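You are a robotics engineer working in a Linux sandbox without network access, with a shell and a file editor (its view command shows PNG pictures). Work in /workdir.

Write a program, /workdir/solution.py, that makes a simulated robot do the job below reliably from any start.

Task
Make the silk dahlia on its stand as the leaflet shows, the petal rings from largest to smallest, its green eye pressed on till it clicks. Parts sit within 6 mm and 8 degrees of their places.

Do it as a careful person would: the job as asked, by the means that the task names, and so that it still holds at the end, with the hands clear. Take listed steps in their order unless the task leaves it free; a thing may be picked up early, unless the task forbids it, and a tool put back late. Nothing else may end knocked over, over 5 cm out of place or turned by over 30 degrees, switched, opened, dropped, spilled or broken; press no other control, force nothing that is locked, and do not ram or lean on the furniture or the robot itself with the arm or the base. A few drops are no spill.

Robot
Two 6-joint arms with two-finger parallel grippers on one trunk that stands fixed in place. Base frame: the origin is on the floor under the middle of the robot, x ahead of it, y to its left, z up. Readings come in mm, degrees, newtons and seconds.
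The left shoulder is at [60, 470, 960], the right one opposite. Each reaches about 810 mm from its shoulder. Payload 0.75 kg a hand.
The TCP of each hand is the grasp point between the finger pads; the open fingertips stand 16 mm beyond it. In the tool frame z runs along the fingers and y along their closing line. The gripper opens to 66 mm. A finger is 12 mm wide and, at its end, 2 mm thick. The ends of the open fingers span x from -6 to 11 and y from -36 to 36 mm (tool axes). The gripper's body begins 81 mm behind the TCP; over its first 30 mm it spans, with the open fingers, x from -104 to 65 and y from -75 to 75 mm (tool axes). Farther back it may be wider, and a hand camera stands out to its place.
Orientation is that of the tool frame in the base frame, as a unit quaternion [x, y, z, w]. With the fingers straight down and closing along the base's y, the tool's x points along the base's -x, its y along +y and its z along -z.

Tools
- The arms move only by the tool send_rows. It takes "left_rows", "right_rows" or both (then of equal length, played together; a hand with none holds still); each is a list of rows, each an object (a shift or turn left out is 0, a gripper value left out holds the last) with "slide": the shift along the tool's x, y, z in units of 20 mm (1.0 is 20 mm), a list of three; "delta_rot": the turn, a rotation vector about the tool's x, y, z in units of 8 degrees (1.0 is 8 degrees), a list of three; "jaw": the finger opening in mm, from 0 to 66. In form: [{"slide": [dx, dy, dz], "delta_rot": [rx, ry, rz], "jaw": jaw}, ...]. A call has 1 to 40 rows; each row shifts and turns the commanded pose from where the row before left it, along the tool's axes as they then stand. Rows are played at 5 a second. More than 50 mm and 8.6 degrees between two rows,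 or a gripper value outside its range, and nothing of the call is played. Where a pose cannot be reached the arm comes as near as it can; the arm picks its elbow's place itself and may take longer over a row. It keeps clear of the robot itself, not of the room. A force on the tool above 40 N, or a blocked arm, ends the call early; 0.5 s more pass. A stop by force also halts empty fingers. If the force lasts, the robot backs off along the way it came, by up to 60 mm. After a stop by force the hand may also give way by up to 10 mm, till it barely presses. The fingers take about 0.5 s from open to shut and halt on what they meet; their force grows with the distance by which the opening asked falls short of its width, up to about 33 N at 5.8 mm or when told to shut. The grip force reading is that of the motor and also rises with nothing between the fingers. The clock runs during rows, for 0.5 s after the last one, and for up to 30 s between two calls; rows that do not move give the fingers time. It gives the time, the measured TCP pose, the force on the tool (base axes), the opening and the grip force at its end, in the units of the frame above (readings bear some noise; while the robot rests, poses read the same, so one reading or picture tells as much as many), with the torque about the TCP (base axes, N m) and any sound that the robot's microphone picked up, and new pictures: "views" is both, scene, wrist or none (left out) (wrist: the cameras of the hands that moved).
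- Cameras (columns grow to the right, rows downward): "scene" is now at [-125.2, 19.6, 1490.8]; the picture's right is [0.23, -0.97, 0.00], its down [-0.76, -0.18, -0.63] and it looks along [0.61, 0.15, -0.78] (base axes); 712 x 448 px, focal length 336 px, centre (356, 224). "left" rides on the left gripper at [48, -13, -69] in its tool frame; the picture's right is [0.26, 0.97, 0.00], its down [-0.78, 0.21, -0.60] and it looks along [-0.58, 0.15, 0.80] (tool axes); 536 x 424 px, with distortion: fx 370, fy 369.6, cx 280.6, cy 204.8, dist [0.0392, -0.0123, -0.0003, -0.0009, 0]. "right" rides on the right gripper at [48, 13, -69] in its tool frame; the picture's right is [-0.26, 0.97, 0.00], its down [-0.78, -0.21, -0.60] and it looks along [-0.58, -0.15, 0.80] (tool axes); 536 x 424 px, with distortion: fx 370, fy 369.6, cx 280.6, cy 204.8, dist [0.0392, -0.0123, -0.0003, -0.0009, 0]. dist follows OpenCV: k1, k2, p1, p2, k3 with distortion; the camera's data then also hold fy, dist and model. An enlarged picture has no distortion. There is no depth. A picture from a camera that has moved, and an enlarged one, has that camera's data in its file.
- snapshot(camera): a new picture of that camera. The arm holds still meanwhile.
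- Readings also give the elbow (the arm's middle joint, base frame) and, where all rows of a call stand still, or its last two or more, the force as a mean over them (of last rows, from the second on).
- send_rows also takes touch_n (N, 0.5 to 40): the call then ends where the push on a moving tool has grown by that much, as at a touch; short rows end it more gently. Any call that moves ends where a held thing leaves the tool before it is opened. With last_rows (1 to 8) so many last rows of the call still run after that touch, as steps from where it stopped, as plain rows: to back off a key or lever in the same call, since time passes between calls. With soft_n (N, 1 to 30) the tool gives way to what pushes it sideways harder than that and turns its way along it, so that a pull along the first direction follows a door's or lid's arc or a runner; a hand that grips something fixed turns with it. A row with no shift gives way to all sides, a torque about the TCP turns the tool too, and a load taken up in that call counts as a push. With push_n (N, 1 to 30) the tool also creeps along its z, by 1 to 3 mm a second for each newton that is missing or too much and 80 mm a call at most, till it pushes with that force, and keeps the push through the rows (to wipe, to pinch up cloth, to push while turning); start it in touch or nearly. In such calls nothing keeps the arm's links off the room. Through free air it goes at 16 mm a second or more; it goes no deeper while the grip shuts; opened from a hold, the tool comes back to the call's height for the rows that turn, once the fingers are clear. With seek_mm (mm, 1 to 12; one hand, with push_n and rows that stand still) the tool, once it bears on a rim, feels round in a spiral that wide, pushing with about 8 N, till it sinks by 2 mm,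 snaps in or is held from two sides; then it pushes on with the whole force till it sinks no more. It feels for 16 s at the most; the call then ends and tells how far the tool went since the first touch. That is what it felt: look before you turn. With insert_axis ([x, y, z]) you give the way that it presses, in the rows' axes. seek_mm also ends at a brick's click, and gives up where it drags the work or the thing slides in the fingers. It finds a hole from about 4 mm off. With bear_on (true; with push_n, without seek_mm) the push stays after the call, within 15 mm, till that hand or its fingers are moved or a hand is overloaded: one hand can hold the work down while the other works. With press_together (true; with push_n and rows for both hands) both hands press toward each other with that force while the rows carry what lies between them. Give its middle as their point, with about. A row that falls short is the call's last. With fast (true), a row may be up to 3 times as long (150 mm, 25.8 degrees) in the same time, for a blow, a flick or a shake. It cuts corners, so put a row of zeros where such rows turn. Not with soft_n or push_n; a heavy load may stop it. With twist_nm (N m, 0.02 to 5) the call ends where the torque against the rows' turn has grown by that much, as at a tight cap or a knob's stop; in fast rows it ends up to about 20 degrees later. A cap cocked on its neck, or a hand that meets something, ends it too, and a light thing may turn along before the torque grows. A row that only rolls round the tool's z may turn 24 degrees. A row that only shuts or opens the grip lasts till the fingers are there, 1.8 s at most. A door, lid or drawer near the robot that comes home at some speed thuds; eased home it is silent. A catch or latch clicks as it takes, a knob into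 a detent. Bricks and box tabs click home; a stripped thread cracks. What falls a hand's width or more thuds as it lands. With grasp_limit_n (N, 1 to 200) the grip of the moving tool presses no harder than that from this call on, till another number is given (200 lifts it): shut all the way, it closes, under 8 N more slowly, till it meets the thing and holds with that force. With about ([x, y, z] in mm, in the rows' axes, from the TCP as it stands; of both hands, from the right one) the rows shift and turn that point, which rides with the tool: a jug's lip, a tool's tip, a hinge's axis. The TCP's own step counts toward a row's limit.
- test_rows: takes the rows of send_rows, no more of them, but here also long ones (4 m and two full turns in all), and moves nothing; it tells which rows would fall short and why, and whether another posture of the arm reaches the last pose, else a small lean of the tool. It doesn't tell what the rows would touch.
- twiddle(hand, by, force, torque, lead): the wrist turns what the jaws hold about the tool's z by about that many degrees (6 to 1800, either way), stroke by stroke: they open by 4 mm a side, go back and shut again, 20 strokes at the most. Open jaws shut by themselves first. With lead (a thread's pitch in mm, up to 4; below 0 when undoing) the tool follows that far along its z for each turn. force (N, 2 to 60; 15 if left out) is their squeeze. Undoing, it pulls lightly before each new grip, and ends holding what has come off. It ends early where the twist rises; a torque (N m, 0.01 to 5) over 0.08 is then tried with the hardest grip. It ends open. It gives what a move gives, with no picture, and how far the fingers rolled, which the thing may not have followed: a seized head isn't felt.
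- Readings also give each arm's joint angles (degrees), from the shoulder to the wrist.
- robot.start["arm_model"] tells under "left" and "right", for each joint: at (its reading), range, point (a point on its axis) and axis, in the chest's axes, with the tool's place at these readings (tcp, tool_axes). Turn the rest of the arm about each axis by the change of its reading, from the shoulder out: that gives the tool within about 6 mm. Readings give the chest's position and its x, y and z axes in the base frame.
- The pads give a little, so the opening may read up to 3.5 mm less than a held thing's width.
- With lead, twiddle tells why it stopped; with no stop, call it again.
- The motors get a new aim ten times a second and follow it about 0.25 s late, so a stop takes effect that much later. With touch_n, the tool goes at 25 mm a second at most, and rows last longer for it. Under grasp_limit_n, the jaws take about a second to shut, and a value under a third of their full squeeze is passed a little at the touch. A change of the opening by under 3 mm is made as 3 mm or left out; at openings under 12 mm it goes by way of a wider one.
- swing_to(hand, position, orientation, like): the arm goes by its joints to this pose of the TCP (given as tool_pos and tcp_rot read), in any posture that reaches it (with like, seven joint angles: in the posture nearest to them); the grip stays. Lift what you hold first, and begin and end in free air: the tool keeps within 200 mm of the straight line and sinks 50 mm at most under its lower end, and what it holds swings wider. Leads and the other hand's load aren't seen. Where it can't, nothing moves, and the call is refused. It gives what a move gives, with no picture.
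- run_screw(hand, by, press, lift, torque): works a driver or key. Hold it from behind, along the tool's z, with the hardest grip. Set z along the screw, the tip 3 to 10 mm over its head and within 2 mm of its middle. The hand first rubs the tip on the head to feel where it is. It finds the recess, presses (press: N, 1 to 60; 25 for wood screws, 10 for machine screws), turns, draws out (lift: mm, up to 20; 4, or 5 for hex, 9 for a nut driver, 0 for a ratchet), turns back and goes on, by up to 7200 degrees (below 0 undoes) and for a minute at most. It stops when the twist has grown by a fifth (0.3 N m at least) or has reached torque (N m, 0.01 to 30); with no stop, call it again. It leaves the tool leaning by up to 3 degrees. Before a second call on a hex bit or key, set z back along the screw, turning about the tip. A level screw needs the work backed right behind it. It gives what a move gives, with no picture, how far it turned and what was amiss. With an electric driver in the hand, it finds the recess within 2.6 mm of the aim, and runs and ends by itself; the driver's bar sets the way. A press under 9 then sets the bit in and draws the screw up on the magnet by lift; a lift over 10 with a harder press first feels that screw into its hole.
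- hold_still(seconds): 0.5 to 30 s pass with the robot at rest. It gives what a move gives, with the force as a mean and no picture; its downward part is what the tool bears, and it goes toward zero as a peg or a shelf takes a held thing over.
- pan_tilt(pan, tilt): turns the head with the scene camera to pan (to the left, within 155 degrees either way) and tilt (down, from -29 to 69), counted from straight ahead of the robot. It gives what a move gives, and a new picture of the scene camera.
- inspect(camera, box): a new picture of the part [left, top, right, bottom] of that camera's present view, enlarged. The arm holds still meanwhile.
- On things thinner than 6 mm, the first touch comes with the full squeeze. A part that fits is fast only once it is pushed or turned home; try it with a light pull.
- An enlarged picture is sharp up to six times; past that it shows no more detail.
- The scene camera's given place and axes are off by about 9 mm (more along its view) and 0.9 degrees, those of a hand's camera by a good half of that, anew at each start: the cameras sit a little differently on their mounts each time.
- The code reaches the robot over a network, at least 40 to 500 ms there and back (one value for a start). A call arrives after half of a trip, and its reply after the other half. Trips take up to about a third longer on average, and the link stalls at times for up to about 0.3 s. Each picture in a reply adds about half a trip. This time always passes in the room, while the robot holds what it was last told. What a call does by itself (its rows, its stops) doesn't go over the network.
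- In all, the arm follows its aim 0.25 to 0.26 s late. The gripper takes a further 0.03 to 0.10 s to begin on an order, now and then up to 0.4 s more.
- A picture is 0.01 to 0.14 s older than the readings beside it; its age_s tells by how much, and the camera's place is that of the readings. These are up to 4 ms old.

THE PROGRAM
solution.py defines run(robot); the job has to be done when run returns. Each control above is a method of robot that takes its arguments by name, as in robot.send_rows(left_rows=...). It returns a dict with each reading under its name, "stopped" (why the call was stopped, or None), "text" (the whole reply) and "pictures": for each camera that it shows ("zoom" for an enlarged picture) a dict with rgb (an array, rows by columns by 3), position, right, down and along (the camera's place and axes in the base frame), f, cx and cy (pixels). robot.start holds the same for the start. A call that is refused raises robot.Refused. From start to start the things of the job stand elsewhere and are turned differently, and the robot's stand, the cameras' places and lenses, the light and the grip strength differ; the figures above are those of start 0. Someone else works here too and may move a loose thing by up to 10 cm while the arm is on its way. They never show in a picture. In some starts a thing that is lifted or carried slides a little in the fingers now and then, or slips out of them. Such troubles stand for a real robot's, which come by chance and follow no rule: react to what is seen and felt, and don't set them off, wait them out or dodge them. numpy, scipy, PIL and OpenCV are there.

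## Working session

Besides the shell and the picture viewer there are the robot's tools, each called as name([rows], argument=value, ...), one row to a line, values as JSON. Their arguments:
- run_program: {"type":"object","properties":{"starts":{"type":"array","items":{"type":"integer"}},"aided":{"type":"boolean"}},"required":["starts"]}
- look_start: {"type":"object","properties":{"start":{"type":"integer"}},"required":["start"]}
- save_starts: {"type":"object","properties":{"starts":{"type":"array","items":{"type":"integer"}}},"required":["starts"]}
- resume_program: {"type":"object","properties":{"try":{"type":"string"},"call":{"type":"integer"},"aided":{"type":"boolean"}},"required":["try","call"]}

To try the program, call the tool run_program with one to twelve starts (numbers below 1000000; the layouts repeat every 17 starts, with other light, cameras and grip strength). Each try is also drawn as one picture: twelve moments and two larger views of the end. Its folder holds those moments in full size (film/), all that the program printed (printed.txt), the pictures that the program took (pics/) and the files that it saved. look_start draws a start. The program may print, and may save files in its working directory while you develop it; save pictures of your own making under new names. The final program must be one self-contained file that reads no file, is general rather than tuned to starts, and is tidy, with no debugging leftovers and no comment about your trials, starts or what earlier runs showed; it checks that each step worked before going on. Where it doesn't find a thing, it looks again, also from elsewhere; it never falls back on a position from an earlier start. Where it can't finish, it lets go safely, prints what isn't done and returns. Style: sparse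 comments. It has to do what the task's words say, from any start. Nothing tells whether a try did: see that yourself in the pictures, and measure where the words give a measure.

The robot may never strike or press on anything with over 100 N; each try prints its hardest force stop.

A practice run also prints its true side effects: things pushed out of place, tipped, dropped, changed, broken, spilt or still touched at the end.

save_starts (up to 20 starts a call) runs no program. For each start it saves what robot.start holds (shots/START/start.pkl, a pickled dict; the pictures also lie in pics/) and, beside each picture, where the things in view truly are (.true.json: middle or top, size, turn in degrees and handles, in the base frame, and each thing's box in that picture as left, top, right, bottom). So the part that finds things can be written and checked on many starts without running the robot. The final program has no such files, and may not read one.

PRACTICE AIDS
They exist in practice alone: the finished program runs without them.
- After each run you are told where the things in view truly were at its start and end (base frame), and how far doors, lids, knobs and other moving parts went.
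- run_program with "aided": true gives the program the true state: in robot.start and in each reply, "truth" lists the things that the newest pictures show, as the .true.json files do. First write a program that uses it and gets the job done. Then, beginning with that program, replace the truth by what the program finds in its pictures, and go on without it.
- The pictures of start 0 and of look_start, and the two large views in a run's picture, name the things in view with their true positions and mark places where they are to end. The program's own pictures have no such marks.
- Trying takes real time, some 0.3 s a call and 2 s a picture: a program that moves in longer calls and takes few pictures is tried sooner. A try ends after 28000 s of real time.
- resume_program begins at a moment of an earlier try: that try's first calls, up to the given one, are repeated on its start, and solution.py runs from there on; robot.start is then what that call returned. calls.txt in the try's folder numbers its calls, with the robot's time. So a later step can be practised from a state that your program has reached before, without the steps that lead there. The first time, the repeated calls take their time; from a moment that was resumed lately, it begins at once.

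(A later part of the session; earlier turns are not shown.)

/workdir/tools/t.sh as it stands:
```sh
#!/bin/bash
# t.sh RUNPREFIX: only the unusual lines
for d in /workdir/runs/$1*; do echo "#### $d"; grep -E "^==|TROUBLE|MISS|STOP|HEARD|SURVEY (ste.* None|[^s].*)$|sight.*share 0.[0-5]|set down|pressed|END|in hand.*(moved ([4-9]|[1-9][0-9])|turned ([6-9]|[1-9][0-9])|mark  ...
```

```bash
cd /workdir; wc -l src/*; tools/t.sh 069
```

```text
   309 src/a_motion.py
    90 src/b_plan.py
   131 src/c_view.py
   273 src/d_find.py
    55 src/dev.py
   155 src/e_hand.py
   204 src/f_table.py
   841 src/g_job.py
  2058 total
#### /workdir/runs/069_start178
== align []
  [99]    sight stand's hole [461.82 -59.91 781.04] share 0.00
  [99] TROUBLE the stand's hole is not where it was expected
== put_on ['first leaf collar']
  [225] in hand [ 4.7   0.12 12.27] moved 4.3 turned 0.0 lean 38.1 side 0.0 seen 38.0 0.9 mark 0.82 11.5
== put_on ['eye']
  [728] pressed [ -0.57  -0.08 -10.4 ] [0.7 1.8 8.1]
END calls 742 cpu 98
#### /workdir/runs/069_start179
== put_on ['48 mm ring']
  [614] TROUBLE the 48 mm ring is not where it was seen
  [632] NOTE stand moved [-27.19   0.85   0.  ] [-1.22 -0.17  0.  ]
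== put_on ['stamen crown']
  [712] in hand [ 3.78  0.1  19.86] moved 4.2 turned 5.0 lean 41.5 side -0.5 seen 42.3 -0.1 mark 0.95 27.5
== put_on ['eye']
  [772] pressed [ -0.27  -0.89 -12.05] [ 0.   0.8 11.3]
END calls 786 cpu 99
#### /workdir/runs/069_start180
== put_on ['eye']
  [723] TROUBLE a place is out of the right hand's reach
  [728] set down eye [ 525.5  -449.5   748.33] tilt 10
  [752] NOTE stand moved [-26.98  -4.09   0.  ] [-0.45  0.23  0.  ]
  [804] pressed [ -0.66  -0.56 -10.43] [ 1.4  1.3 10.6]
END calls 818 cpu 105
#### /workdir/runs/069_start181
== put_on ['110 mm ring']
  [402] TROUBLE the 110 mm ring has moved
== put_on ['62 mm ring']
  [597] in hand [-1.55  3.66 23.89] moved 5.7 turned 10.0 lean 44.4 side -9.5 seen 44.3 -9.7 mark 0.90 58.2
== put_on ['eye']
  [777] pressed [ -1.05  -1.02 -11.06] [ 2.3  2.5 12.2]
END calls 791 cpu 94
#### /workdir/runs/069_start183
== put_on ['second leaf collar']
  [245] in hand [ 6.94 -0.   11.67] moved 2.8 turned 6.5 lean 59.7 side -1.0 seen 59.6 -1.8 mark 0.78 12.2
== put_on ['eye']
  [736] pressed [ -1.47   0.16 -11.72] [ 0.7  4.4 13.9]
END calls 750 cpu 86
#### /workdir/runs/069_start184
== survey []
  [11] SURVEY eye None None
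== align []
  [101]    sight stand's hole [386.3   77.52 770.76] share 0.51
  [116] SURVEY eye None None
== put_on ['62 mm ring']
  [569] HEARD thud
  [569] STOP stopped in row 12 (right hand): the held thing left the tool; the commanded pose is now the measured one
  [569] TROUBLE stopped in row 12 (right hand): the held thing left the tool; the commanded pose is now the measured one
  [631] TROUBLE the 62 mm ring is not in the fingers
  [681] TROUBLE the 62 mm ring is not in the fingers
  [699] NOTE stand moved [-22.02  -3.57   0.  ] [ 0.44 -0.8   0.  ]
  [724] TROUBLE the 62 mm ring is not in the fingers
  [760] TROUBLE the 62 mm ring is not in the fingers
  [796] TROUBLE the 62 mm ring is not in the fingers
  [832] TROUBLE the 62 mm ring is not in the fingers
  [870] TROUBLE the 62 mm ring is not in the fingers
  [906] TROUBLE the 62 mm ring is not in the fingers
  [942] TROUBLE the 62 mm ring is not in the fingers
END calls 950 cpu 127
#### /workdir/runs/069_start190
== set_stem []
  [171] MISS
== put_on ['stamen crown']
  [713] TROUBLE the stamen crown has moved
  [733]    sight stem's tip [464.7    6.7  922.76] share 0.00
  [733] TROUBLE the stem's tip is not where it was expected
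== put_on ['eye']
  [851] pressed [ -0.67   1.58 -10.69] [ 0.9  2.  12.3]
END calls 865 cpu 101
#### /workdir/runs/069_start191
== put_on ['eye']
  [727] pressed [  0.34  -0.5  -11.74] [ 1.2  1.1 12.3]
END calls 741 cpu 86
```

```bash
cd /workdir; cat src/g_job.py
```

```text
TRIES = 10
PRESS = 26


class Part:
    """A loose part. Depths count down from the top of its hub; `outside` is the depth of a grip round the whole of it."""

    def __init__(self, name, colour, size, length, face=6.4, rim=0, lean=60, outside=None):
        self.name, self.colour, self.size, self.length, self.face, self.rim = name, colour, size, length, face, rim
        self.leans = np.arange(lean, -1, -3)
        self.outside = outside is not None
        self.depth = outside if self.outside else 6.1 if length < 10 else 7.7
        self.width = size if self.outside else 13
        self.jaw = min(size + 12, 66) if self.outside else 22
        self.place, self.seen_axis, self.leaves = None, None, np.zeros(3)
        self.tried, self.ruled_out, self.too_small = [], [], []

    def doubts(self, place):
        return sum(norm(place - out) < 20 for out in self.ruled_out)

    def grip_point(self, hand):
        return hand.tip - ([2, 0, 1.5] if self.colour in ("leaf", "lime") else [0, 0, 2] if self.outside else [4.6, 0, 0.8])


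def leaflet_parts():
    return [Part("first leaf collar", "leaf", 124, 18, face=5.9, lean=65),
            Part("second leaf collar", "leaf", 124, 18, face=5.9, lean=65),
            Part("calyx", "green", 48, 12, lean=50),
            Part("124 mm ring", "pink", 124, 9, rim=3, lean=44),
            Part("110 mm ring", "pink", 110, 9, rim=11, lean=44),
            Part("96 mm ring", "pink", 96, 9, rim=15, lean=39),
            Part("82 mm ring", "pink", 82, 9, rim=17, lean=33),
            Part("62 mm ring", "pink", 62, 9, rim=19, outside=-11),
            Part("48 mm ring", "cream", 48, 9, rim=15, outside=-8),
            Part("stamen crown", "yellow", 30, 9, face=8.55, rim=5, outside=-1),
            Part("eye", "lime", 16, 14, outside=4.7)]


class Job:
    def __init__(self, robot):
        self.robot = robot
        self.setbacks = Trouble, robot.Refused, ValueError, cv2.error  # the last two from a fit to a useless picture
        self.hands = [Hand(robot, name) for name in HANDS]
        self.stem, self.parts = Part("stem", "green", 13, STEM_LENGTH), leaflet_parts()
        self.crown, self.eye = self.parts[-2:]
        self.loose = [self.stem, *self.parts]
        self.head = self.table = self.tabletop = self.stand = self.block = self.tip = self.leaves = self.offered = None
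        self.walls, self.tries = [], 0
        self.aligned = self.stem_taken = self.clicked = False

    def other(self, hand):
        return self.hands[hand is self.hands[0]]

    def seat(self, part):
        """How far below the stem's tip the top of a part belongs."""
        return KNOB - sum(below.length for below in self.parts[:self.parts.index(part) + 1])

    def flower(self):
        """The stand and what is on it as posts: x, y, radius, top."""
        posts = [] if self.stand is None else [(*self.stand[:2], 52, self.stand[2])]
        if self.tip is not None:
            posts.append((*self.tip[:2], 6, self.tip[2] + 5))
            posts += [(*self.tip[:2], part.size / 2 + 2, self.tip[2] - self.seat(part) + part.rim)
                      for part in self.parts if part not in self.loose]
        return posts

    def holder(self, doubt=0):
        """The block that the stem comes in, as posts."""
        posts = [] if self.block is None else [(*self.block[:2], 22, self.block[2])]
        return posts if self.stem.place is None else [*posts, (*self.stem.place[:2], 8 + doubt, self.stem.place[2])]

    def others(self, part):
        """The other loose parts, as posts."""
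        return [(*other.place[:2], min(other.size / 2, 50), other.place[2] + other.rim)
                for other in self.parts if other in self.loose and other is not part and other.place is not None]

    def posts(self):
        return self.walls + self.flower() + self.holder(12 if self.aligned else 45)

    def take_stock(self, table, parts):
        """Give these parts their places, where the map shows them."""
        table.open &= self.tabletop & ~table.covered(self.walls)
        if self.stand is None:
            self.stand = table.stand(np.r_[np.mean(AREA, 1), STAND_TOP], 700)
        table.open &= ~table.covered([(x, y, radius + 5, top + 5) for x, y, radius, top in self.flower()])
        if self.stem in parts:
            self.stem.place = tip = table.standing_stem()
            if self.stem_taken and (tip is None or min(norm((tip - hole)[:2]) for hole in (self.block, self.stand)) > 30):
                self.stem.place = table.lying_stem()
            elif tip is not None and not self.stem_taken:
                self.block = tip - UP * 146
        known = [(*part.place[:2], part.size / 3, part.place[2]) for part in self.parts if part.place is not None]
        table.open &= ~table.covered(known)
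        for part, places in table.find([part for part in parts if part is not self.stem], self.holder()).items():
            places = [place for place in places if all(other.place is None or other.colour not in ("leaf", "green")
                                                       or norm(other.place - place) > 20 for other in self.parts)]
            part.place = min(places, key=part.doubts, default=None)

    def survey(self):
        """Find the things on the table with the head's camera."""
        hand = min(self.hands, key=lambda hand: hand.p[2])
        self.go(hand, hand.parking())
        self.robot.tag = 'survey'  # dev
        table = self.table = Table(self.head.tiles())
        self.robot.snapshot(camera='scene'); self.robot.tag = None  # dev
        if self.tip is None:
            self.tabletop, self.walls = table.top(), table.leaflet()
        self.stand = self.stand if self.aligned else None
        old = [part.place for part in self.loose]  # dev
        for part in self.loose:
            part.place = None
        self.take_stock(table, [part for part in self.loose if all(hand.load is not part for hand in self.hands)])
        for part, o in zip(self.loose, old):  # dev
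            if part.place is None or o is not None and norm(o - part.place) > 25: note('SURVEY', part.name, o, part.place)

    def follow_stand(self):
        """Where the head's camera shows the stand elsewhere, a hand's camera decides."""
        seen = self.table.stand(self.stand, 130)
        if seen is not None and norm(seen - self.stand) > 10:
            what, old = ("stand's hole", self.stand) if self.tip is None else ("stem's tip", self.tip)
            hand = min(self.hands, key=lambda hand: (hand.load is not None, norm(seen - hand.shoulder)))
            self.face(hand, old + seen - self.stand, 220, 40)
            shift = self.sight_level(hand, what, old + seen - self.stand, 45) - old
            note('NOTE stand moved', seen - self.stand, shift)
            if norm(shift) > 7:
                self.stand, self.tip = self.stand + shift, None if self.tip is None else self.tip + shift
                self.survey()

    def search(self, found):
        """Look over the table with the hands' cameras till something is found."""
        for x, y in ((600, 90), (380, 130), (560, 400), (380, 400)):
            for hand in self.hands:
                if found():
                    return
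                spot = np.array([x, y * hand.side, TABLE])
                note('NOTE search', spot)
                try:
                    self.face(hand, spot, 340, 35)
                except Trouble:
                    continue
                missing = [part for part in self.loose if part.place is None and all(h.load is not part for h in self.hands)]
                self.take_stock(Table([hand.look(spot, 400)]), missing)

    def search_flower(self, part):
        """Look for a part that has fallen into the flower; gives the hand to take it out."""
        for hand in self.hands[::1 if self.tries % 2 else -1]:
            part.place = self.tip - UP * (self.seat(part) - 12)
            try:
                part.place, axis = self.locate(hand, part)
            except Trouble:
                continue
            note('NOTE in flower', part.place - self.tip, axis)
            facing = sorted(self.hands, key=lambda hand: angle(axis, hand.shoulder - part.place))
            return facing[self.tries % 3 == 0]
        part.place = None

    def need(self, part):
        """Find a part; gives the hand to take it, the farther one where the nearer doesn't serve."""
        if part.place is None:
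            self.survey()
        if part is self.offered and (part.place is None or part.doubts(part.place)):
            hand = self.search_flower(part)
            if hand:
                return hand
        self.search(lambda: part.place is not None)
        if part.place is None:
            raise Trouble(f"the {part.name} is not to be seen")
        near, far = sorted(self.hands, key=lambda hand: norm(part.place - hand.shoulder))
        serves = self.tries % 4 != 3 and self.can_place(near, part)
        return near if serves or norm((part.place - far.shoulder)[:2]) > 690 else far

    def go(self, hand, q, **options):
        other = self.other(hand)
        if norm(other.q - other.parking()) > 8:
            other.follow(route(other, other.parking(), self.posts() + shadow(hand), other.load_balls()))
        hand.follow(route(hand, q, self.posts(), hand.load_balls()), **options)

    def rate(self, hand, spots, point, R, load=NOTHING):
        """The cost of bringing a point of the tool to each of the spots, for many tool axes."""
        rated = [rate_poses(hand, spot - R @ point, R, self.posts(), load) for spot in spots]
        rolls = np.array([q[:, 5] for q, _ in rated])
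        return np.max([cost for _, cost in rated], 0) + np.ptp(rolls, 0) / 20 + np.abs(rolls[0]) / 150

    def stance(self, hand, spots, point, R, extra=0.0, load=NOTHING):
        cost = self.rate(hand, spots, point, R, load) + extra
        if np.isinf(cost.min()):
            raise Trouble(f"a place is out of the {hand.hand} hand's reach")
        return R[np.argmin(cost)]

    def face(self, hand, target, distance, lean=23, axis=UP):
        """Bring the hand's camera before the target; at a lean of 23 it looks along the axis."""
        point = hand.before_camera(distance)
        R, leans = leanings(axis, np.arange(-12, 64, 5))
        extra = np.abs(leans - lean) / 4 + norm(hand.ik(target - R @ point, R) - hand.q) / 100
        R = self.stance(hand, [target], point, R, extra, OPEN_FINGERS)
        self.go(hand, hand.ik(target - R @ point, R), jaw=None if hand.load else 60, rest=2)

    def sight(self, hand, what, guess, spread, axis=UP):
        """Find a feature of the stem or the stand, first in a wide picture if need be."""
        shape, detail, least, fits = FEATURES[what]
        if spread > 10:
            guess = find_shape(hand.look(guess, spread + 6), guess, [axis], shape, detail, spread, fits)[0]
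        view = hand.look(guess, 9)
        point, _, share = find_shape(view, guess, [axis], shape, detail, min(spread, 10), fits)
        if share < 0.8: note('   sight', what, point, 'share %.2f' % share)
        if share < least - 0.15 * (hand.load is self.stem):
            raise Trouble(f"the {what} is not where it was expected")
        return view, point

    def sight_level(self, hand, what, guess, spread):
        """A feature's place from one view, where its height is known."""
        view, point = self.sight(hand, what, guess, spread)
        return view.on_plane(view.project(point), guess)

    def measure(self, hand, what, guess, spread, distance=140):
        """A feature's place from two views."""
        rays = []
        for lean in (48, 20):
            self.face(hand, guess, distance, lean)
            view, guess = self.sight(hand, what, guess, spread)
            rays.append((view.eye, guess - view.eye))
            spread = 6
        return crossing(rays)[0] if angle(rays[0][1], rays[1][1]) > 12 else guess

    def outline(self, hand, part):
        """The top and axis of the crown or the stem, however it lies, from its outline in slanting views."""
        planes, ways = [], unit(UP + heading(hand.q[0] + 20 * self.tries + np.array([180, 300, 60, 120, 240, 0])))
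        clear = gap_to(part.place + ways[:, None] * np.arange(25, 100, 10)[:, None], self.posts()).min(1)
        for way in ways[np.argsort(-np.minimum(clear, 15), kind="stable")]:
            if len(planes) < 3:
                try:
                    self.face(hand, part.place, 160 + part.length / 2, axis=way)
                except Trouble:
                    continue
                found = outline_planes(hand.look(part.place, 50 + part.length / 2), part.colour, part.place)
                planes += [found] * (len(found) > 5)
        if len(planes) > 1:
            top, axis, off = fit_outline(np.vstack(planes), PROFILES[part.colour], part.place)
            note('outline', len(planes), top, axis, 'off %.2f' % off)
            if off < 0.4 + part.length / 100:
                return top, axis
        part.ruled_out.append(part.place)
        raise Trouble(f"the {part.name} is not where it was seen")

    def calibrate(self, hand):
        """Learn the arm's and its camera's errors by looking at one hub from many postures."""
        hand.forget()
        self.need(self.stem)
        near = sorted((part for part in self.parts[2:9] if part.place is not None),
                      key=lambda part: abs(norm(part.place[:2] - hand.shoulder[:2]) - 470))
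        if not near:
            raise Trouble("no petal ring is to be seen")
        part = near[self.tries % min(len(near), 3)]
        spot, biases, misses = part.place, [], 0
        for q in viewing_poses(hand, spot, self.posts(), 11):
            self.go(hand, q, jaw=60, rest=3)
            poses, mark = self.hub(hand, part, spot, UP, 35 if hand.sightings else 55 + 5 * self.tries, 45)
            biases.append(hand.view.bias)
            misses = 0 if mark > 0.6 else misses + 1
            if misses == 3:
                break
            if not misses:
                spot, scatter = hand.fit_errors(poses[0][0])
        note('calibrated', hand.hand, part.name, len(hand.sightings), hand.zero, 'scatter %.2f' % scatter if hand.sightings else '')
        if len(hand.sightings) < 8 or scatter > 1.0:
            raise Trouble(f"the {part.name} did not serve to calibrate the {hand.hand} arm")
        hand.bias = np.median(biases, 0)
        self.go(hand, PARK + [0, 0, 0, 0, -15, 0])
        hand.find_fingertips()

    def align(self):
        """Both arms see the stand's hole; their distances to it tell what their waists are off by."""
        self.search(lambda: self.stand is not None)
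        if self.stand is None:
            raise Trouble("the stand is not to be seen")
        seen = [self.measure(hand, "stand's hole", self.stand, 48 + 4 * self.tries) for hand in self.hands]
        if norm(self.measure(self.hands[0], "stand's hole", seen[0], 6) - seen[0]) > 4:
            raise Trouble("the stand has moved")
        ways = np.array([np.cross(UP, point - hand.shoulder)[:2] for point, hand in zip(seen, self.hands)])
< truncated lines 282-543 >
...asp_limit_n=15)
        hand.load, hand.held, crown.place = crown, ((top - hand.p) @ hand.R, axis @ hand.R), None
        if hand.width < 10:
            raise Trouble("the stamen crown is not in the fingers")
        self.back_off(hand)
        crown.place = self.set_down(hand)
        self.back_off(hand)

    def well_held(self, hand):
        """The pads have to cover enough of a hub or the eye, but not reach down to where the stamens will be."""
        part, (top, axis) = hand.load, hand.held
        if part.outside and part is not self.eye or abs(lean_of(axis)) > 75:
            return True
        covered, reached = hand.tip[2] - top[2], (top - hand.tip + [5, 0, 0]) @ axis
        note('   covered %.1f reached %.1f' % (covered, reached))
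        leeway = self.tries / 2
        return covered > 2.8 - leeway and (reached < 10 + leeway if part is self.eye else reached > 5.3 - leeway)

    def pick(self, hand, part):
        for _ in range(4 * (part is self.crown and part.place[2] < STAND_TOP)):
            top, axis = self.outline(hand, part)
            self.offered, part.place = None, top
            if axis[2] > 0.55:
                break
            self.turn_crown(hand, top, axis)
        top, axis = self.locate(hand, part)
        if top[2] < STAND_TOP:
            self.offered = None
        if not self.offered and part.colour == "pink" and part.size > 62:
            with contextlib.suppress(Trouble):
                self.face(hand, top, 220, axis=axis)
            span = petal_span(hand.look(top, 80), top + 0.7 * part.rim * axis, axis)
            note('span', part.size, span)
            if span < part.size - 15:
                part.too_small.append(part.place)
                raise Trouble(f"a smaller ring lies where the {part.name} was expected")
        way = self.grasp(hand, part, top, axis)
        hand.move(hand.p + unit(UP - way) * 28, step=8, rest=2)
        self.in_hand(hand)

    def in_hand(self, hand):
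        """Measure how the part sits in the fingers; gives the lower end of its bore, and its axis."""
        part, (top, axis) = hand.load, hand.held
        if hand.width < 0.6 * part.width:
            raise Trouble(f"the {part.name} is not in the fingers")
        poses, mark = self.hub(hand, part, hand.at(top), hand.R @ axis, 6, 28)
        if mark < 0.4:
            poses, mark = self.hub(hand, part, hand.at(top), hand.R @ axis, 16, 28 if part is self.eye else 56)
        if mark < 0.4:
            raise Trouble(f"the {part.name} sits badly in the fingers")
        seen, seen_axis = min(poses, key=lambda pose: angle(pose[1], hand.R @ axis))
        sight, square = unit(seen - hand.view.eye) @ hand.R, part is self.eye or not part.outside
        seen_axis, earlier = seen_axis @ hand.R, part.seen_axis
        held = (seen - hand.p) @ hand.R, likely_axis(seen_axis, sight, axis, 0.015 if part is self.eye else 0.006, square)
        if part is self.eye:
            likely = unit(seen_axis + earlier) if earlier is not None and angle(seen_axis, earlier) < 3 else held[1]
            held, part.seen_axis = (held[0] + 5 * (likely - seen_axis), likely), seen_axis
        note('in hand', held[0], 'moved %.1f turned %.1f' % (norm(held[0] - top), angle(held[1], axis)), 'lean %.1f side %.1f' % (lean_of(held[1]), np.degrees(held[1][1])), 'seen %.1f %.1f' % (lean_of(seen_axis), np.degrees(seen_axis[1])), 'mark %.2f' % mark, hand.width)
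        hand.held = held
        return held[0] - held[1] * part.length, held[1]

    def bring_over(self, hand, part):
        """Carry the held part to just above the stem's tip; gives the lower end of its bore."""
        for tilt in (3.5, 4, 5, 6) if part is self.eye else (6, 6, 6):
            top, axis = hand.held
            end = top - axis * part.length
            R = leanings(UP, [lean_of(axis)])[0]
            R = R @ turn_onto(axis, R[0].T @ UP)
            extra = self.askew(R @ part.leaves) if part.colour == "leaf" else 0.0
            R = self.stance(hand, [self.tip + UP * 40, self.tip - UP * 12], end, R, extra)
            if part.colour == "leaf" and self.leaves is not None: note('askew', angle(R @ part.leaves, self.leaves))
            self.go(hand, hand.ik(self.tip + UP * 40 - R @ end, R), rest=2)
            end, now = self.in_hand(hand)
            if angle(now, axis) < 8:
                R = turn_onto(R @ now, UP) @ R
                hand.move(self.tip + UP * 22 - R @ end, R, 6)
                hand.lower(self.tip, end, [15, 10, 7, 5])
                end, now = self.in_hand(hand)
                if angle(hand.R @ now, UP) < tilt:
                    hand.hover(self.tip, end, 3.5, 0.5)
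                    return end
        raise Trouble(f"the {part.name} doesn't keep still in the fingers")

    def slide_on(self, hand, part, end):
        """Lower the part along the stem, and let it go once the tip shows through it."""
        if not hand.sink(self.tip, end, 3):
            return False
        least = part.length + (-2 if part is self.crown else 1)
        deep = least if part.outside else min(45, self.seat(part) + part.length - 8)
        hand.lower(self.tip, end, np.linspace(-5, -deep, int(deep / 7) + 2)[1:])
        through = hand.sink(self.tip, end, least)
        share = find_shape(hand.look(self.tip, 9), self.tip, [UP], tip_lines, 0.14, 6, is_green)[2]
        note('down', hand.at(end) - self.tip, hand.force, 'share %.2f' % share)
        return through and share > 0.55

    def press_on(self, hand, part, end):
        """Push the eye till it clicks; False if it lands beside the tip. If it jams, it is left on the tip."""
        hand.heard_click = False
        try:
            hand.sink(self.tip, end, 1.5)
            for _ in range(25):
                depth = (self.tip - hand.at(end))[2]
                if hand.heard_click or hand.force[2] > (PRESS if depth > 3.5 else 8.5):
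                    break
                hand.creep(self.tip - UP * (depth + 3), end, within=0.8 if depth > 2.5 else 5)
        finally:
            self.clicked = hand.heard_click
        note('pressed', hand.at(end) - self.tip, hand.force)
        if depth > 5 and not self.clicked:
            hand.move(hand.p + UP * (depth - 5))
        return self.clicked or depth > 3.5 and angle(hand.R @ self.in_hand(hand)[1], UP) < 12

    def press_again(self):
        """Take a new grip on the eye where it sits on the tip."""
        hand = min(self.hands, key=lambda hand: self.placing_costs(hand, self.eye)[1].min())
        self.eye.place = self.tip + UP * 9
        self.grasp(hand, self.eye, self.locate(hand, self.eye)[0], UP)
        end = self.in_hand(hand)[0]
        self.tip = np.r_[hand.at(end)[:2], self.tip[2]]
        if not self.press_on(hand, self.eye, end):
            raise Trouble("the eye doesn't go on")
        self.let_go(hand, end)

    def is_on(self, part):
        """Whether the part's top shows on the stem at the height where it belongs."""
        def hub_lines(view, top, axis):
            return np.vstack([circle_lines(top, axis, radius, 96) for radius in (3, part.face)])

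        axis = unit(self.tip - self.stand + UP * 17)
        top = self.tip - axis * (-4 if part is self.eye else self.seat(part))
        for hand in sorted(self.hands, key=lambda hand: norm(hand.p - top)) * 2:
            self.face(hand, top, 170, 55)
            if part is self.eye:
                poses, share = self.eye_pose(hand, top, UP, 6, 14)
                seen = poses[0][0]
            else:
                seen, _, share = find_shape(hand.look(top, 18), top, [UP], hub_lines, 0.4, 12, tilt=1)
            seen, miss = crossing([(hand.view.eye, seen - hand.view.eye), (top, axis)])
            note('top', part.name, 'dz %.1f miss %.1f share %.2f' % (seen[2] - top[2], miss, share))
            aside, low, high = (4, -8, 14) if part is self.eye else (2, -part.length / 2, 7)
            if share > (0.6 if part.outside else 0.42) and miss < aside and low < seen[2] - top[2] < high:
                if part is self.parts[0]:
                    self.leaves = find_leaves(hand.look(top, 55), top, UP)
                return True
            if part is not self.eye:
                with contextlib.suppress(Trouble):
                    self.face(hand, self.tip, 130)
                    self.sight_tip(hand)
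        return False

    def put_on(self, part):
        if not (part is self.offered and self.is_on(part)):
            self.thread(self.need(part), part)
        elif part is self.eye and not self.clicked:
            self.press_again()
        if part is self.eye and not self.clicked:
            raise Trouble("the eye has not clicked")
        if not self.is_on(part):
            raise Trouble(f"the {part.name} is not seen in its place")
        self.loose.remove(part)
        self.offered = None

    def thread(self, hand, part):
        direct = self.can_place(hand, part) and part.place[2] < STAND_TOP
        if direct:
            self.find_tip(hand, part)
        self.pick(hand, part)
        if not (direct and -20 < lean_of(hand.held[1]) < 75):
            raise Trouble(f"the {part.name} has to be taken anew")
        self.offered = part
        for _ in range(4):
            end = self.bring_over(hand, part)
            if (self.press_on if part is self.eye else self.slide_on)(hand, part, end):
                break
            note('MISS', hand.at(end) - self.tip, hand.force)
            hand.look(hand.at(hand.held[0]), 12)
            hand.move(hand.p + UP * (self.tip[2] + 25 - hand.at(end)[2]), step=8)
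            self.face(self.other(hand), self.tip, 130)
            self.sight_tip(self.other(hand))
        else:
            raise Trouble(f"the {part.name} doesn't go on the stem")
        self.let_go(hand, end)

    def let_go(self, hand, end):
        """Open only a little, so that no finger catches in the petals, and rise over the tip."""
        part = hand.load
        hand.release(max(hand.width, part.width) + {self.eye: 4, self.crown: 3}.get(part, 6))
        if part is self.eye:
            hand.move(hand.p + UP * 14 - unit(across(hand.R[:, 0], UP)) * 14, step=5)
        hand.move(hand.p + UP * (self.tip[2] + 30 - hand.at(end)[2]), step=12)

    def resting_pose(self, hand, middle):
        """A free spot for the middle of the held part and tool axes that set it near upright; the stem is laid flat."""
        part, (top, axis) = hand.load, hand.held
        R = leanings(UP, np.arange(-80, 81, 2))[0][::3]
        rim = np.vstack([circle(top + axis * part.rim, axis, part.size / 2), circle(top - axis * part.length, axis, 8)])
        lifts = UP * -((rim - middle) @ R[:, 2].T).min(0)[:, None]
        tilts = np.abs(angle(R @ axis, UP) - 90 * (part is self.stem))
        hands = [hand] if self.can_place(hand, part) else self.hands
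        best = np.inf, None, None
        spots = self.table.free_spots(hands, max(part.size, part.length) / 2, self.others(part), self.posts())
        for rank, spot in enumerate(spots):
            if rank / 2 > best[0]:
                break
            outward = (R @ axis) @ unit(across(spot - hand.shoulder, UP))
            cost = self.rate(hand, [spot + lifts, spot + lifts + UP * 40], middle, R)
            cost += tilts / 2 + 30 * np.maximum(outward + 0.2, 0) + rank / 2
            if cost.min() < best[0]:
                best = cost.min(), spot + lifts[np.argmin(cost)], R[np.argmin(cost)]
        if np.isinf(best[0]):
            raise Trouble(f"there is no room to put the {part.name} down")
        return best[1:]

    def set_down(self, hand):
        middle = hand.held[0] - hand.held[1] * hand.load.length / 2
        spot, R = self.resting_pose(hand, middle)
        note('set down', hand.load.name, spot, 'tilt %.0f' % angle(R @ hand.held[1], UP))
        self.go(hand, hand.ik(spot + UP * 45 - R @ middle, R))
        hand.move(spot + UP * 15 - R @ middle, R, 8)
        hand.lower(spot, middle, [10, 6, 3, 1, 0, -1, -2])
        hand.release(min(hand.width + 14, 66))
        self.offered = None
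        return spot

    def back_off(self, hand):
        """Go straight up, over the stem's tip if that is near."""
        fingers = hand.at(hand.tip)
        near = self.tip is not None and norm((fingers - self.tip)[:2]) < 70
        try:
            hand.rise(np.clip(self.tip[2] + 40 - fingers[2], 35, 90) if near else 35)
        except Trouble:
            hand.move(hand.p - heading(hand.q[0]) * 40, step=10)

    def come_free(self, hand):
        """Back off; fingers that are empty, or have shut on the stem or the fixed eye, open first."""
        hand.grip(None)
        at_stem = self.tip is not None and norm((hand.at(hand.tip) - self.tip)[:2]) < 25
        if hand.width < (7 if at_stem else 2) or hand.load is self.eye and self.clicked:
            hand.load = None
        if not hand.load:
            hand.grip(max(hand.width, 22))
        self.back_off(hand)

    def recover(self):
        for hand in self.hands:
            self.come_free(hand)
            if hand.load and hand.load is not self.stem:
                self.set_down(hand)
                self.back_off(hand)
        self.survey()
        if self.aligned:
            self.follow_stand()

    def attempt(self, step, *args):
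        print('==', step.__name__, [getattr(a, 'name', None) or a.hand for a in args])  # dev
        for self.tries in range(TRIES):
            try:
                if self.tries:
                    self.recover()
                return step(*args)
            except self.setbacks as trouble:
                reason = trouble
                note('TROUBLE', trouble if isinstance(trouble, Trouble) else _tb.format_exc())
        raise Trouble(reason)

    def work(self):
        for hand in self.hands:
            with contextlib.suppress(self.robot.Refused):
                hand.swing(PARK)
        self.head = Head(self.robot)
        self.attempt(self.survey)
        for hand in self.hands:
            self.attempt(self.calibrate, hand)
        self.attempt(self.align)
        self.attempt(self.set_stem)
        for part in self.parts:
            self.attempt(self.put_on, part)

    def put_away(self, hand):
        """Put down what the hand still holds, and take it away."""
        for _ in range(4):
            with contextlib.suppress(*self.setbacks):
                self.come_free(hand)
                if hand.load:
                    self.set_down(hand)
                    self.back_off(hand)
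                return hand.follow(route(hand, PARK, self.posts(), hand.load_balls()))
        print(f"The {hand.hand} hand could not be put away.")


def run(robot):
    job = Job(robot)
    try:
        job.work()
    except job.setbacks as trouble:
        print(f"Stopped, as {trouble}. Not in place: {', '.join(part.name for part in job.loose)}.")
    finally:
        for hand in sorted(job.hands, key=lambda hand: hand.load is None):
            job.put_away(hand)
```

```bash
cd /workdir; sed -n 280,545p src/g_job.py
```

```text
            raise Trouble("the stand has moved")
        ways = np.array([np.cross(UP, point - hand.shoulder)[:2] for point, hand in zip(seen, self.hands)])
        turns = np.degrees(np.linalg.solve((ways * [[1], [-1]]).T, (seen[1] - seen[0])[:2]))
        note('waists', turns, seen[0][2], seen[1][2])
        if np.abs(turns).max() > 4.5 or max(abs(point[2] - STAND_TOP) for point in seen) > 12:
            raise Trouble("the arms disagree about the stand")
        for hand, by, point in zip(self.hands, turns, seen):
            hand.correct(hand.zero + [by, 0, 0, 0, 0, 0], UP * (STAND_TOP - point[2]))
        hole = np.r_[seen[1][:2] + ways[1] * np.radians(turns[1]), STAND_TOP]
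        self.head.correct(self.stand, hole)
        self.stand, self.aligned = hole, True
        self.survey()

    def take_stem(self, hand):
        tip = self.stem.place
        self.face(hand, tip, 150, (50, 35, 62)[self.tries % 3])
        tip = self.sight_level(hand, "stem's tip", tip, 30 + 5 * self.tries)
        self.block, self.stem.place = tip - UP * 146, None
        point = hand.tip - [0, 0, 3]
        R = self.stance(hand, [tip - UP * 22, tip + UP * 40], point, leanings(UP, [44])[0])
        self.stem.place = tip
        self.go(hand, hand.ik(tip + UP * 23 - R @ point, R), jaw=60, rest=2)
        tip = self.sight_level(hand, "stem's tip", tip, 16)
        grip = tip - UP * 22
        hand.move(grip + UP * 16 - R @ point, R, 10, jaw=24)
        hand.lower(grip, point, [10, 6, 3, 1, 0, 0])
        note('stem', hand.at(point) - grip)
        self.lift_stem(hand, tip, UP)

    def take_lying_stem(self, hand):
        tip, axis = self.outline(hand, self.stem)
        tip[2] = max(tip[2], TABLE + 2.5)
        grip, point = tip - axis * 24, hand.tip - [0, 0, 1]
        R, leans = leanings(axis, range(52, 69, 4))
        R = self.stance(hand, [grip, grip + UP * 40], point, R, 60 * np.abs(R[:, 2, 1]) + np.abs(leans - 60) / 2)
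        self.go(hand, hand.ik(grip + UP * 45 - R @ point, R), jaw=30)
        hand.move(grip + UP * 20 - R @ point, R, 8)
        hand.reach_for(grip - UP * 2, point, 12, -UP)
        note('lying stem', hand.at(point) - grip, hand.force, 'lean', angle(-R[:, 2], axis))
        hand.unload()
        self.lift_stem(hand, tip, axis)

    def lift_stem(self, hand, tip, axis):
        hand.grip(0, grasp_limit_n=200)
        hand.load, self.stem.place, self.stem_taken = self.stem, None, True
        hand.held = (tip - hand.p) @ hand.R, unit(axis @ hand.R * [1, 0, 1])
        self.stem_in_hand(hand)
        hand.move(hand.p + UP * 55, step=8, rest=2)

    def stem_in_hand(self, hand):
        tip, axis = hand.held
        if not 2 < hand.width < 7:
            raise Trouble("the stem is not in the fingers")
        tip = hand.R.T @ (self.sight(hand, "stem's tip", hand.at(tip), 9, hand.R @ axis)[1] - hand.p)
        note('stem in hand', tip, hand.width)
        hand.held = tip, axis
        return tip - axis * STEM_LENGTH

    def find_foot(self, hand):
        """The fingers hide the stem's foot from their own camera, so the other hand looks at it from two sides."""
        other, posts = self.other(hand), self.posts() + shadow(hand)
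        point, R = other.before_camera(280), leanings(UP, range(55, 81, 5))[0]
        q, cost = rate_poses(other, self.stand + UP * 25 - R @ point, R, posts, OPEN_FINGERS)
        sights = unit(across(R @ (point - other.seat[0]), UP))
        skew = 10 / (1.02 - (sights @ sights.T) ** 2)
        tip, axis = hand.held
        low, rods = hand.at(tip - axis * (STEM_LENGTH - 25)), {}
        for _ in range(7):
            costs = cost + (skew[min(rods)] if rods else (cost + skew).min(1) + norm(q - other.q) / 200)
            k = np.argmin(costs)
            if len(rods) == 2 or np.isinf(costs[k]):
                break
            other.follow(route(other, q[k], posts, OPEN_FINGERS), jaw=60, rest=2)
            with contextlib.suppress(Trouble):
                spot = self.sight_level(other, "stand's hole", self.stand, 12) + low - self.stand
                rods[k] = find_rod(other.look(spot, 32), spot)
            cost[sights @ sights[k] > 0.99] = np.inf
        if len(rods) < 2:
            raise Trouble("the stem's foot is not to be seen over the stand's hole")
        offsets, sides = zip(*rods.values())
        shift = np.linalg.lstsq(sides, offsets, rcond=None)[0]
        note('foot', shift, 'angle %.0f' % angle(*sides))
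        hand.held = tip, unit((hand.at(tip) - low - shift) @ hand.R)
        return tip - hand.held[1] * STEM_LENGTH

    def plant_stem(self, hand):
        axis, end = hand.held[1], self.stem_in_hand(hand)
        R = self.stance(hand, [self.stand + UP * 40, self.stand - UP * 35], end, leanings(UP, [lean_of(axis)])[0])
        R = turn_onto(R @ axis, UP) @ R
        self.go(hand, hand.ik(self.stand + UP * 35 - R @ end, R), rest=2)
        for _ in range(8):
            guess, end = self.stem_in_hand(hand), self.find_foot(hand)
            R = turn_onto(hand.R @ hand.held[1], UP) @ hand.R
            hand.move(self.stand + UP * 18 - R @ end, R, 6)
            if norm(end - guess) < 3:
                hand.lower(self.stand, end, [13, 9, 6, 4])
                hand.hover(self.stand, end, 3, 0.7)
                if hand.sink(self.stand, end, 4):
                    hand.lower(self.stand, end, [-9, -15, -21, -26, -30], within=0.9)
                note('planted', hand.at(end) - self.stand, hand.force)
                if (hand.at(end) - self.stand)[2] < -22:
                    break
                note('MISS')
                hand.move(hand.p + UP * (self.stand[2] + 20 - hand.at(end)[2]), step=8)
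        else:
            raise Trouble("the stem doesn't go into the stand")
        hand.release(60)
        self.tip = self.stand + UP * TIP_HEIGHT
        hand.move(hand.p + UP * 45)

    def set_stem(self):
        hand = max(self.hands, key=lambda hand: hand.load is self.stem)
        if self.tip is None:
            if hand.load is None:
                hand = self.need(self.stem)
                (self.take_stem if self.stem.place[2] > STAND_TOP else self.take_lying_stem)(hand)
            self.plant_stem(hand)
        other = self.other(hand)
        tip = self.measure(hand, "stem's tip", self.tip, 10, 130)
        note('tip', tip - self.stand)
        if abs(tip[2] - self.stand[2] - TIP_HEIGHT) > 4:
            raise Trouble("the stem is not down in the stand")
        other.correct(other.zero, tip - self.measure(other, "stem's tip", tip, 9, 130))
        self.tip = tip
        self.loose.remove(self.stem)

    def hub(self, hand, part, spot, axis, spread, tilt):
        """Two poses (top, axis) of a part that one picture leaves open, and a mark up to 1."""
        if part is self.eye:
            return self.eye_pose(hand, spot, axis, spread, tilt)
        stem = [] if self.tip is None else [(*self.tip[:2], 6, self.tip[2])]
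        if spread > 6:
            poses, _ = find_bore(hand.look(spot, spread + 8), spot, axis, 3.0, part.face, spread, tilt, stem)
            spot, axis, tilt = *poses[0], 14
        return find_bore(hand.look(spot, 10), spot, axis, 3.0, part.face, 6, tilt, stem)

    def eye_pose(self, hand, top, axis, spread, tilt):
        middle = top - 7 * axis
        if spread > 6:
            middle = find_eye(hand.look(middle, spread + 10), middle, [axis], spread, 20)[0]
        view = hand.look(middle, 15)
        all_round = [UP, *unit(np.vstack([circle(UP * z, UP, 1, 8 if z else 12) for z in (0, 1, -1)]))]
        middle, axis, share = find_eye(view, middle, axes_round(axis, 14) if tilt < 30 else all_round, 6, 10)
        facing = axis @ unit(view.eye - middle)
        if tilt >= 30 and abs(facing) > 0.65:
            near = axis * np.sign(facing)
            axis = -near if find_bore(view, middle + 7 * near, near, 2.7, 7.4, 5, 14)[1] > 0.6 else near
            middle, axis, share = find_eye(view, middle, [axis], 4, 10)
        return [(middle + 7 * axis, axis)] * 2, share

    def locate(self, hand, part):
        """The top and axis of a loose part, from two views that agree."""
        spot, found, ways = part.place, [], [UP, *unit(UP + circle(0, UP, 0.53, 6))]
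        while ways:
            try:
                self.face(hand, spot, 150 if found else 180, axis=ways.pop(0))
            except Trouble:
                continue
            poses, mark = self.hub(hand, part, spot, UP, 12 if found else 40, 56)
            note('   view', poses[0][0] - part.place, 'tilt %.0f %.0f mark %.2f' % (angle(poses[0][1], UP), angle(poses[1][1], UP), mark))
            if mark < 0.5:
                continue
            sight = unit(hand.view.eye - poses[0][0])
            for (top, axis), (earlier, earlier_sight) in sorted(((a, b) for a in poses for b in found),
                                                                key=lambda pair: angle(pair[0][1], pair[1][0][1])):
                if angle(sight, earlier_sight) > 12 and angle(axis, earlier[1]) < 9 and norm(top - earlier[0]) < 6:
                    axis = unit(axis + earlier[1])
                    return top, UP * np.sign(axis[2]) if abs(axis[2]) > 0.997 else axis
            found += [(pose, sight) for pose in poses]
            spot = poses[0][0] - (7 * (poses[0][1] - UP) if part is self.eye else 0)
            ways.sort(key=lambda way: min(angle(way, pose[1]) for pose in poses) + norm(way - heading(hand.q[0] + 180)) * 10)
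        part.ruled_out.append(part.place)
        raise Trouble(f"the {part.name} is not where it was seen")

    def over_stem(self, part):
        return [self.tip + UP * (part.length - part.depth + height) for height in (40, -12)]

    def placing_costs(self, hand, part):
        R, leans = leanings(UP, part.leans)
        return R, self.rate(hand, self.over_stem(part), part.grip_point(hand), R) + np.abs(leans - min(40, leans[0] - 5)) / 6

    def can_place(self, hand, part):
        return part is self.stem or np.isfinite(self.placing_costs(hand, part)[1].min())

    def sight_tip(self, hand):
        self.tip = self.sight_level(hand, "stem's tip", self.tip, 25 if self.tries > 1 else 9)

    def find_tip(self, hand, part):
        """Measure the stem's tip from the posture in which the part is to go on."""
        R, costs = self.placing_costs(hand, part)
        R = R[np.argmin(costs)]
        self.go(hand, hand.ik(self.over_stem(part)[0] - R @ part.grip_point(hand), R), jaw=60, rest=2)
        self.sight_tip(hand)

    def askew(self, leaves):
        """The cost of leaves that don't point like those on the stem, as the leaflet has them."""
        off = 0.0 if self.leaves is None else 90 - np.abs(angle(leaves, self.leaves) - 90)
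        return np.where(off > 7, np.inf if self.tries < 3 else off, off ** 2 / 12)

    def choose_grasp(self, hand, part, grip, axis, way):
        """Tool axes from which the part can be both taken and put on, else just taken, to be set down better."""
        point, R = part.grip_point(hand), leanings(axis, part.leans)[0]
        placing, costs = self.placing_costs(hand, part)
        costs = costs.reshape(len(part.leans), 1, -1)
        if part.colour == "leaf":
            part.leaves = find_leaves(hand.look(grip, 55), grip + axis * part.depth, axis)
            held = (part.leaves @ R).reshape(len(part.leans), -1, 3)
            costs = costs + self.askew(np.einsum("lpij,lgj->lgpi", placing.reshape(len(held), -1, 3, 3), held))
        costs = np.broadcast_to(np.minimum(costs.min(2), 55), (len(costs), len(R) // len(costs))).ravel()
        if part in (self.crown, self.eye):
            turning = leanings(axis, [-138, -135, -100, -90, 90, 100, 135, 138])[0]
            R, costs = np.vstack([R, turning]), np.r_[costs, np.full(len(turning), 60)]
        fingers = grip + np.einsum("nij,kj->nki", R, finger_cloud(part.jaw) + hand.tip - point)
        gap = np.minimum(gap_to(fingers, self.posts() + self.others(part)), fingers[..., 2] - TABLE + 9).min(1)
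        costs = costs + (np.maximum(12 - gap, 0) / 3) ** 2
        if part is self.eye or axis[2] < 0.5:
            costs = costs + np.maximum(grip[2] - 6 - fingers[..., 2].min(1), 0) ** 2
        for closing in part.tried:
            costs = costs + 8 * np.abs(R[:, :, 1] @ closing) ** 8
        R = self.stance(hand, [grip, grip - way * 40], point, R, costs)
        part.tried.append(R[:, 1])
        return R

    def grasp(self, hand, part, top, axis):
        """Close the fingers on a part; gives the way they came."""
        depth = part.depth if axis[2] > -0.5 else part.length - part.depth
        way = -UP if part is self.eye else -axis
        point, grip = part.grip_point(hand), top - axis * depth
        R = self.choose_grasp(hand, part, grip, axis, way)
        clear = part.rim + part.depth + 7 if part.outside else part.depth + 5
        self.go(hand, hand.ik(grip - way * (clear + 35) - R @ point, R), jaw=part.jaw)
        hand.move(grip - way * (clear + 10) - R @ point, R, 8, rest=2)
        poses, mark = self.hub(hand, part, top, axis, 6, 14)
        if mark < 0.4:
            raise Trouble(f"the {part.name} has moved")
        grip = poses[0][0] - (poses[0][1] if part is self.eye else axis) * depth
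        for _ in range(3):
            short = hand.reach_for(grip, point, clear, way)
            note('at', hand.R.T @ (hand.at(point) - grip), 'up %.1f' % short, hand.force, 'tilt %.0f' % angle(axis, UP), 'lean %.0f' % angle(-R[:, 2], axis))
            if short > -2 or not part.outside:
                break
            hand.move(grip - way * (clear + 10) - R @ point, R, 8)
        if short > 3:
            raise Trouble(f"the fingers don't get at the {part.name}")
        hand.unload()
        hand.grip(0, grasp_limit_n=200 if part is self.eye else 10 if part.outside else 15)
        hand.load, hand.held = part, (hand.R.T @ (grip + axis * depth - hand.p), hand.R.T @ axis)
        part.place, part.seen_axis, part.leaves = None, None, part.leaves @ hand.R
        self.in_hand(hand)
        if not self.well_held(hand):
            hand.release(part.jaw)
            raise Trouble(f"the grip on the {part.name} is poor")
        return way

    def turn_crown(self, hand, top, axis):
        """Take a crown that has tumbled from above, and set it down nearer to upright."""
        crown, point, grip = self.crown, self.crown.grip_point(hand), top - axis
        R = self.choose_grasp(hand, crown, grip, axis, -UP)
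        self.go(hand, hand.ik(grip + UP * 50 - R @ point, R), jaw=crown.jaw)
        hand.move(grip + UP * 28 - R @ point, R, 8)
        hand.reach_for(grip, point, 18, -UP)
        note('turn crown', hand.at(point) - grip, 'lean %.0f' % lean_of(axis @ R))
        hand.unload()
        hand.grip(0, grasp_limit_n=15)
        hand.load, hand.held, crown.place = crown, ((top - hand.p) @ hand.R, axis @ hand.R), None
        if hand.width < 10:
```

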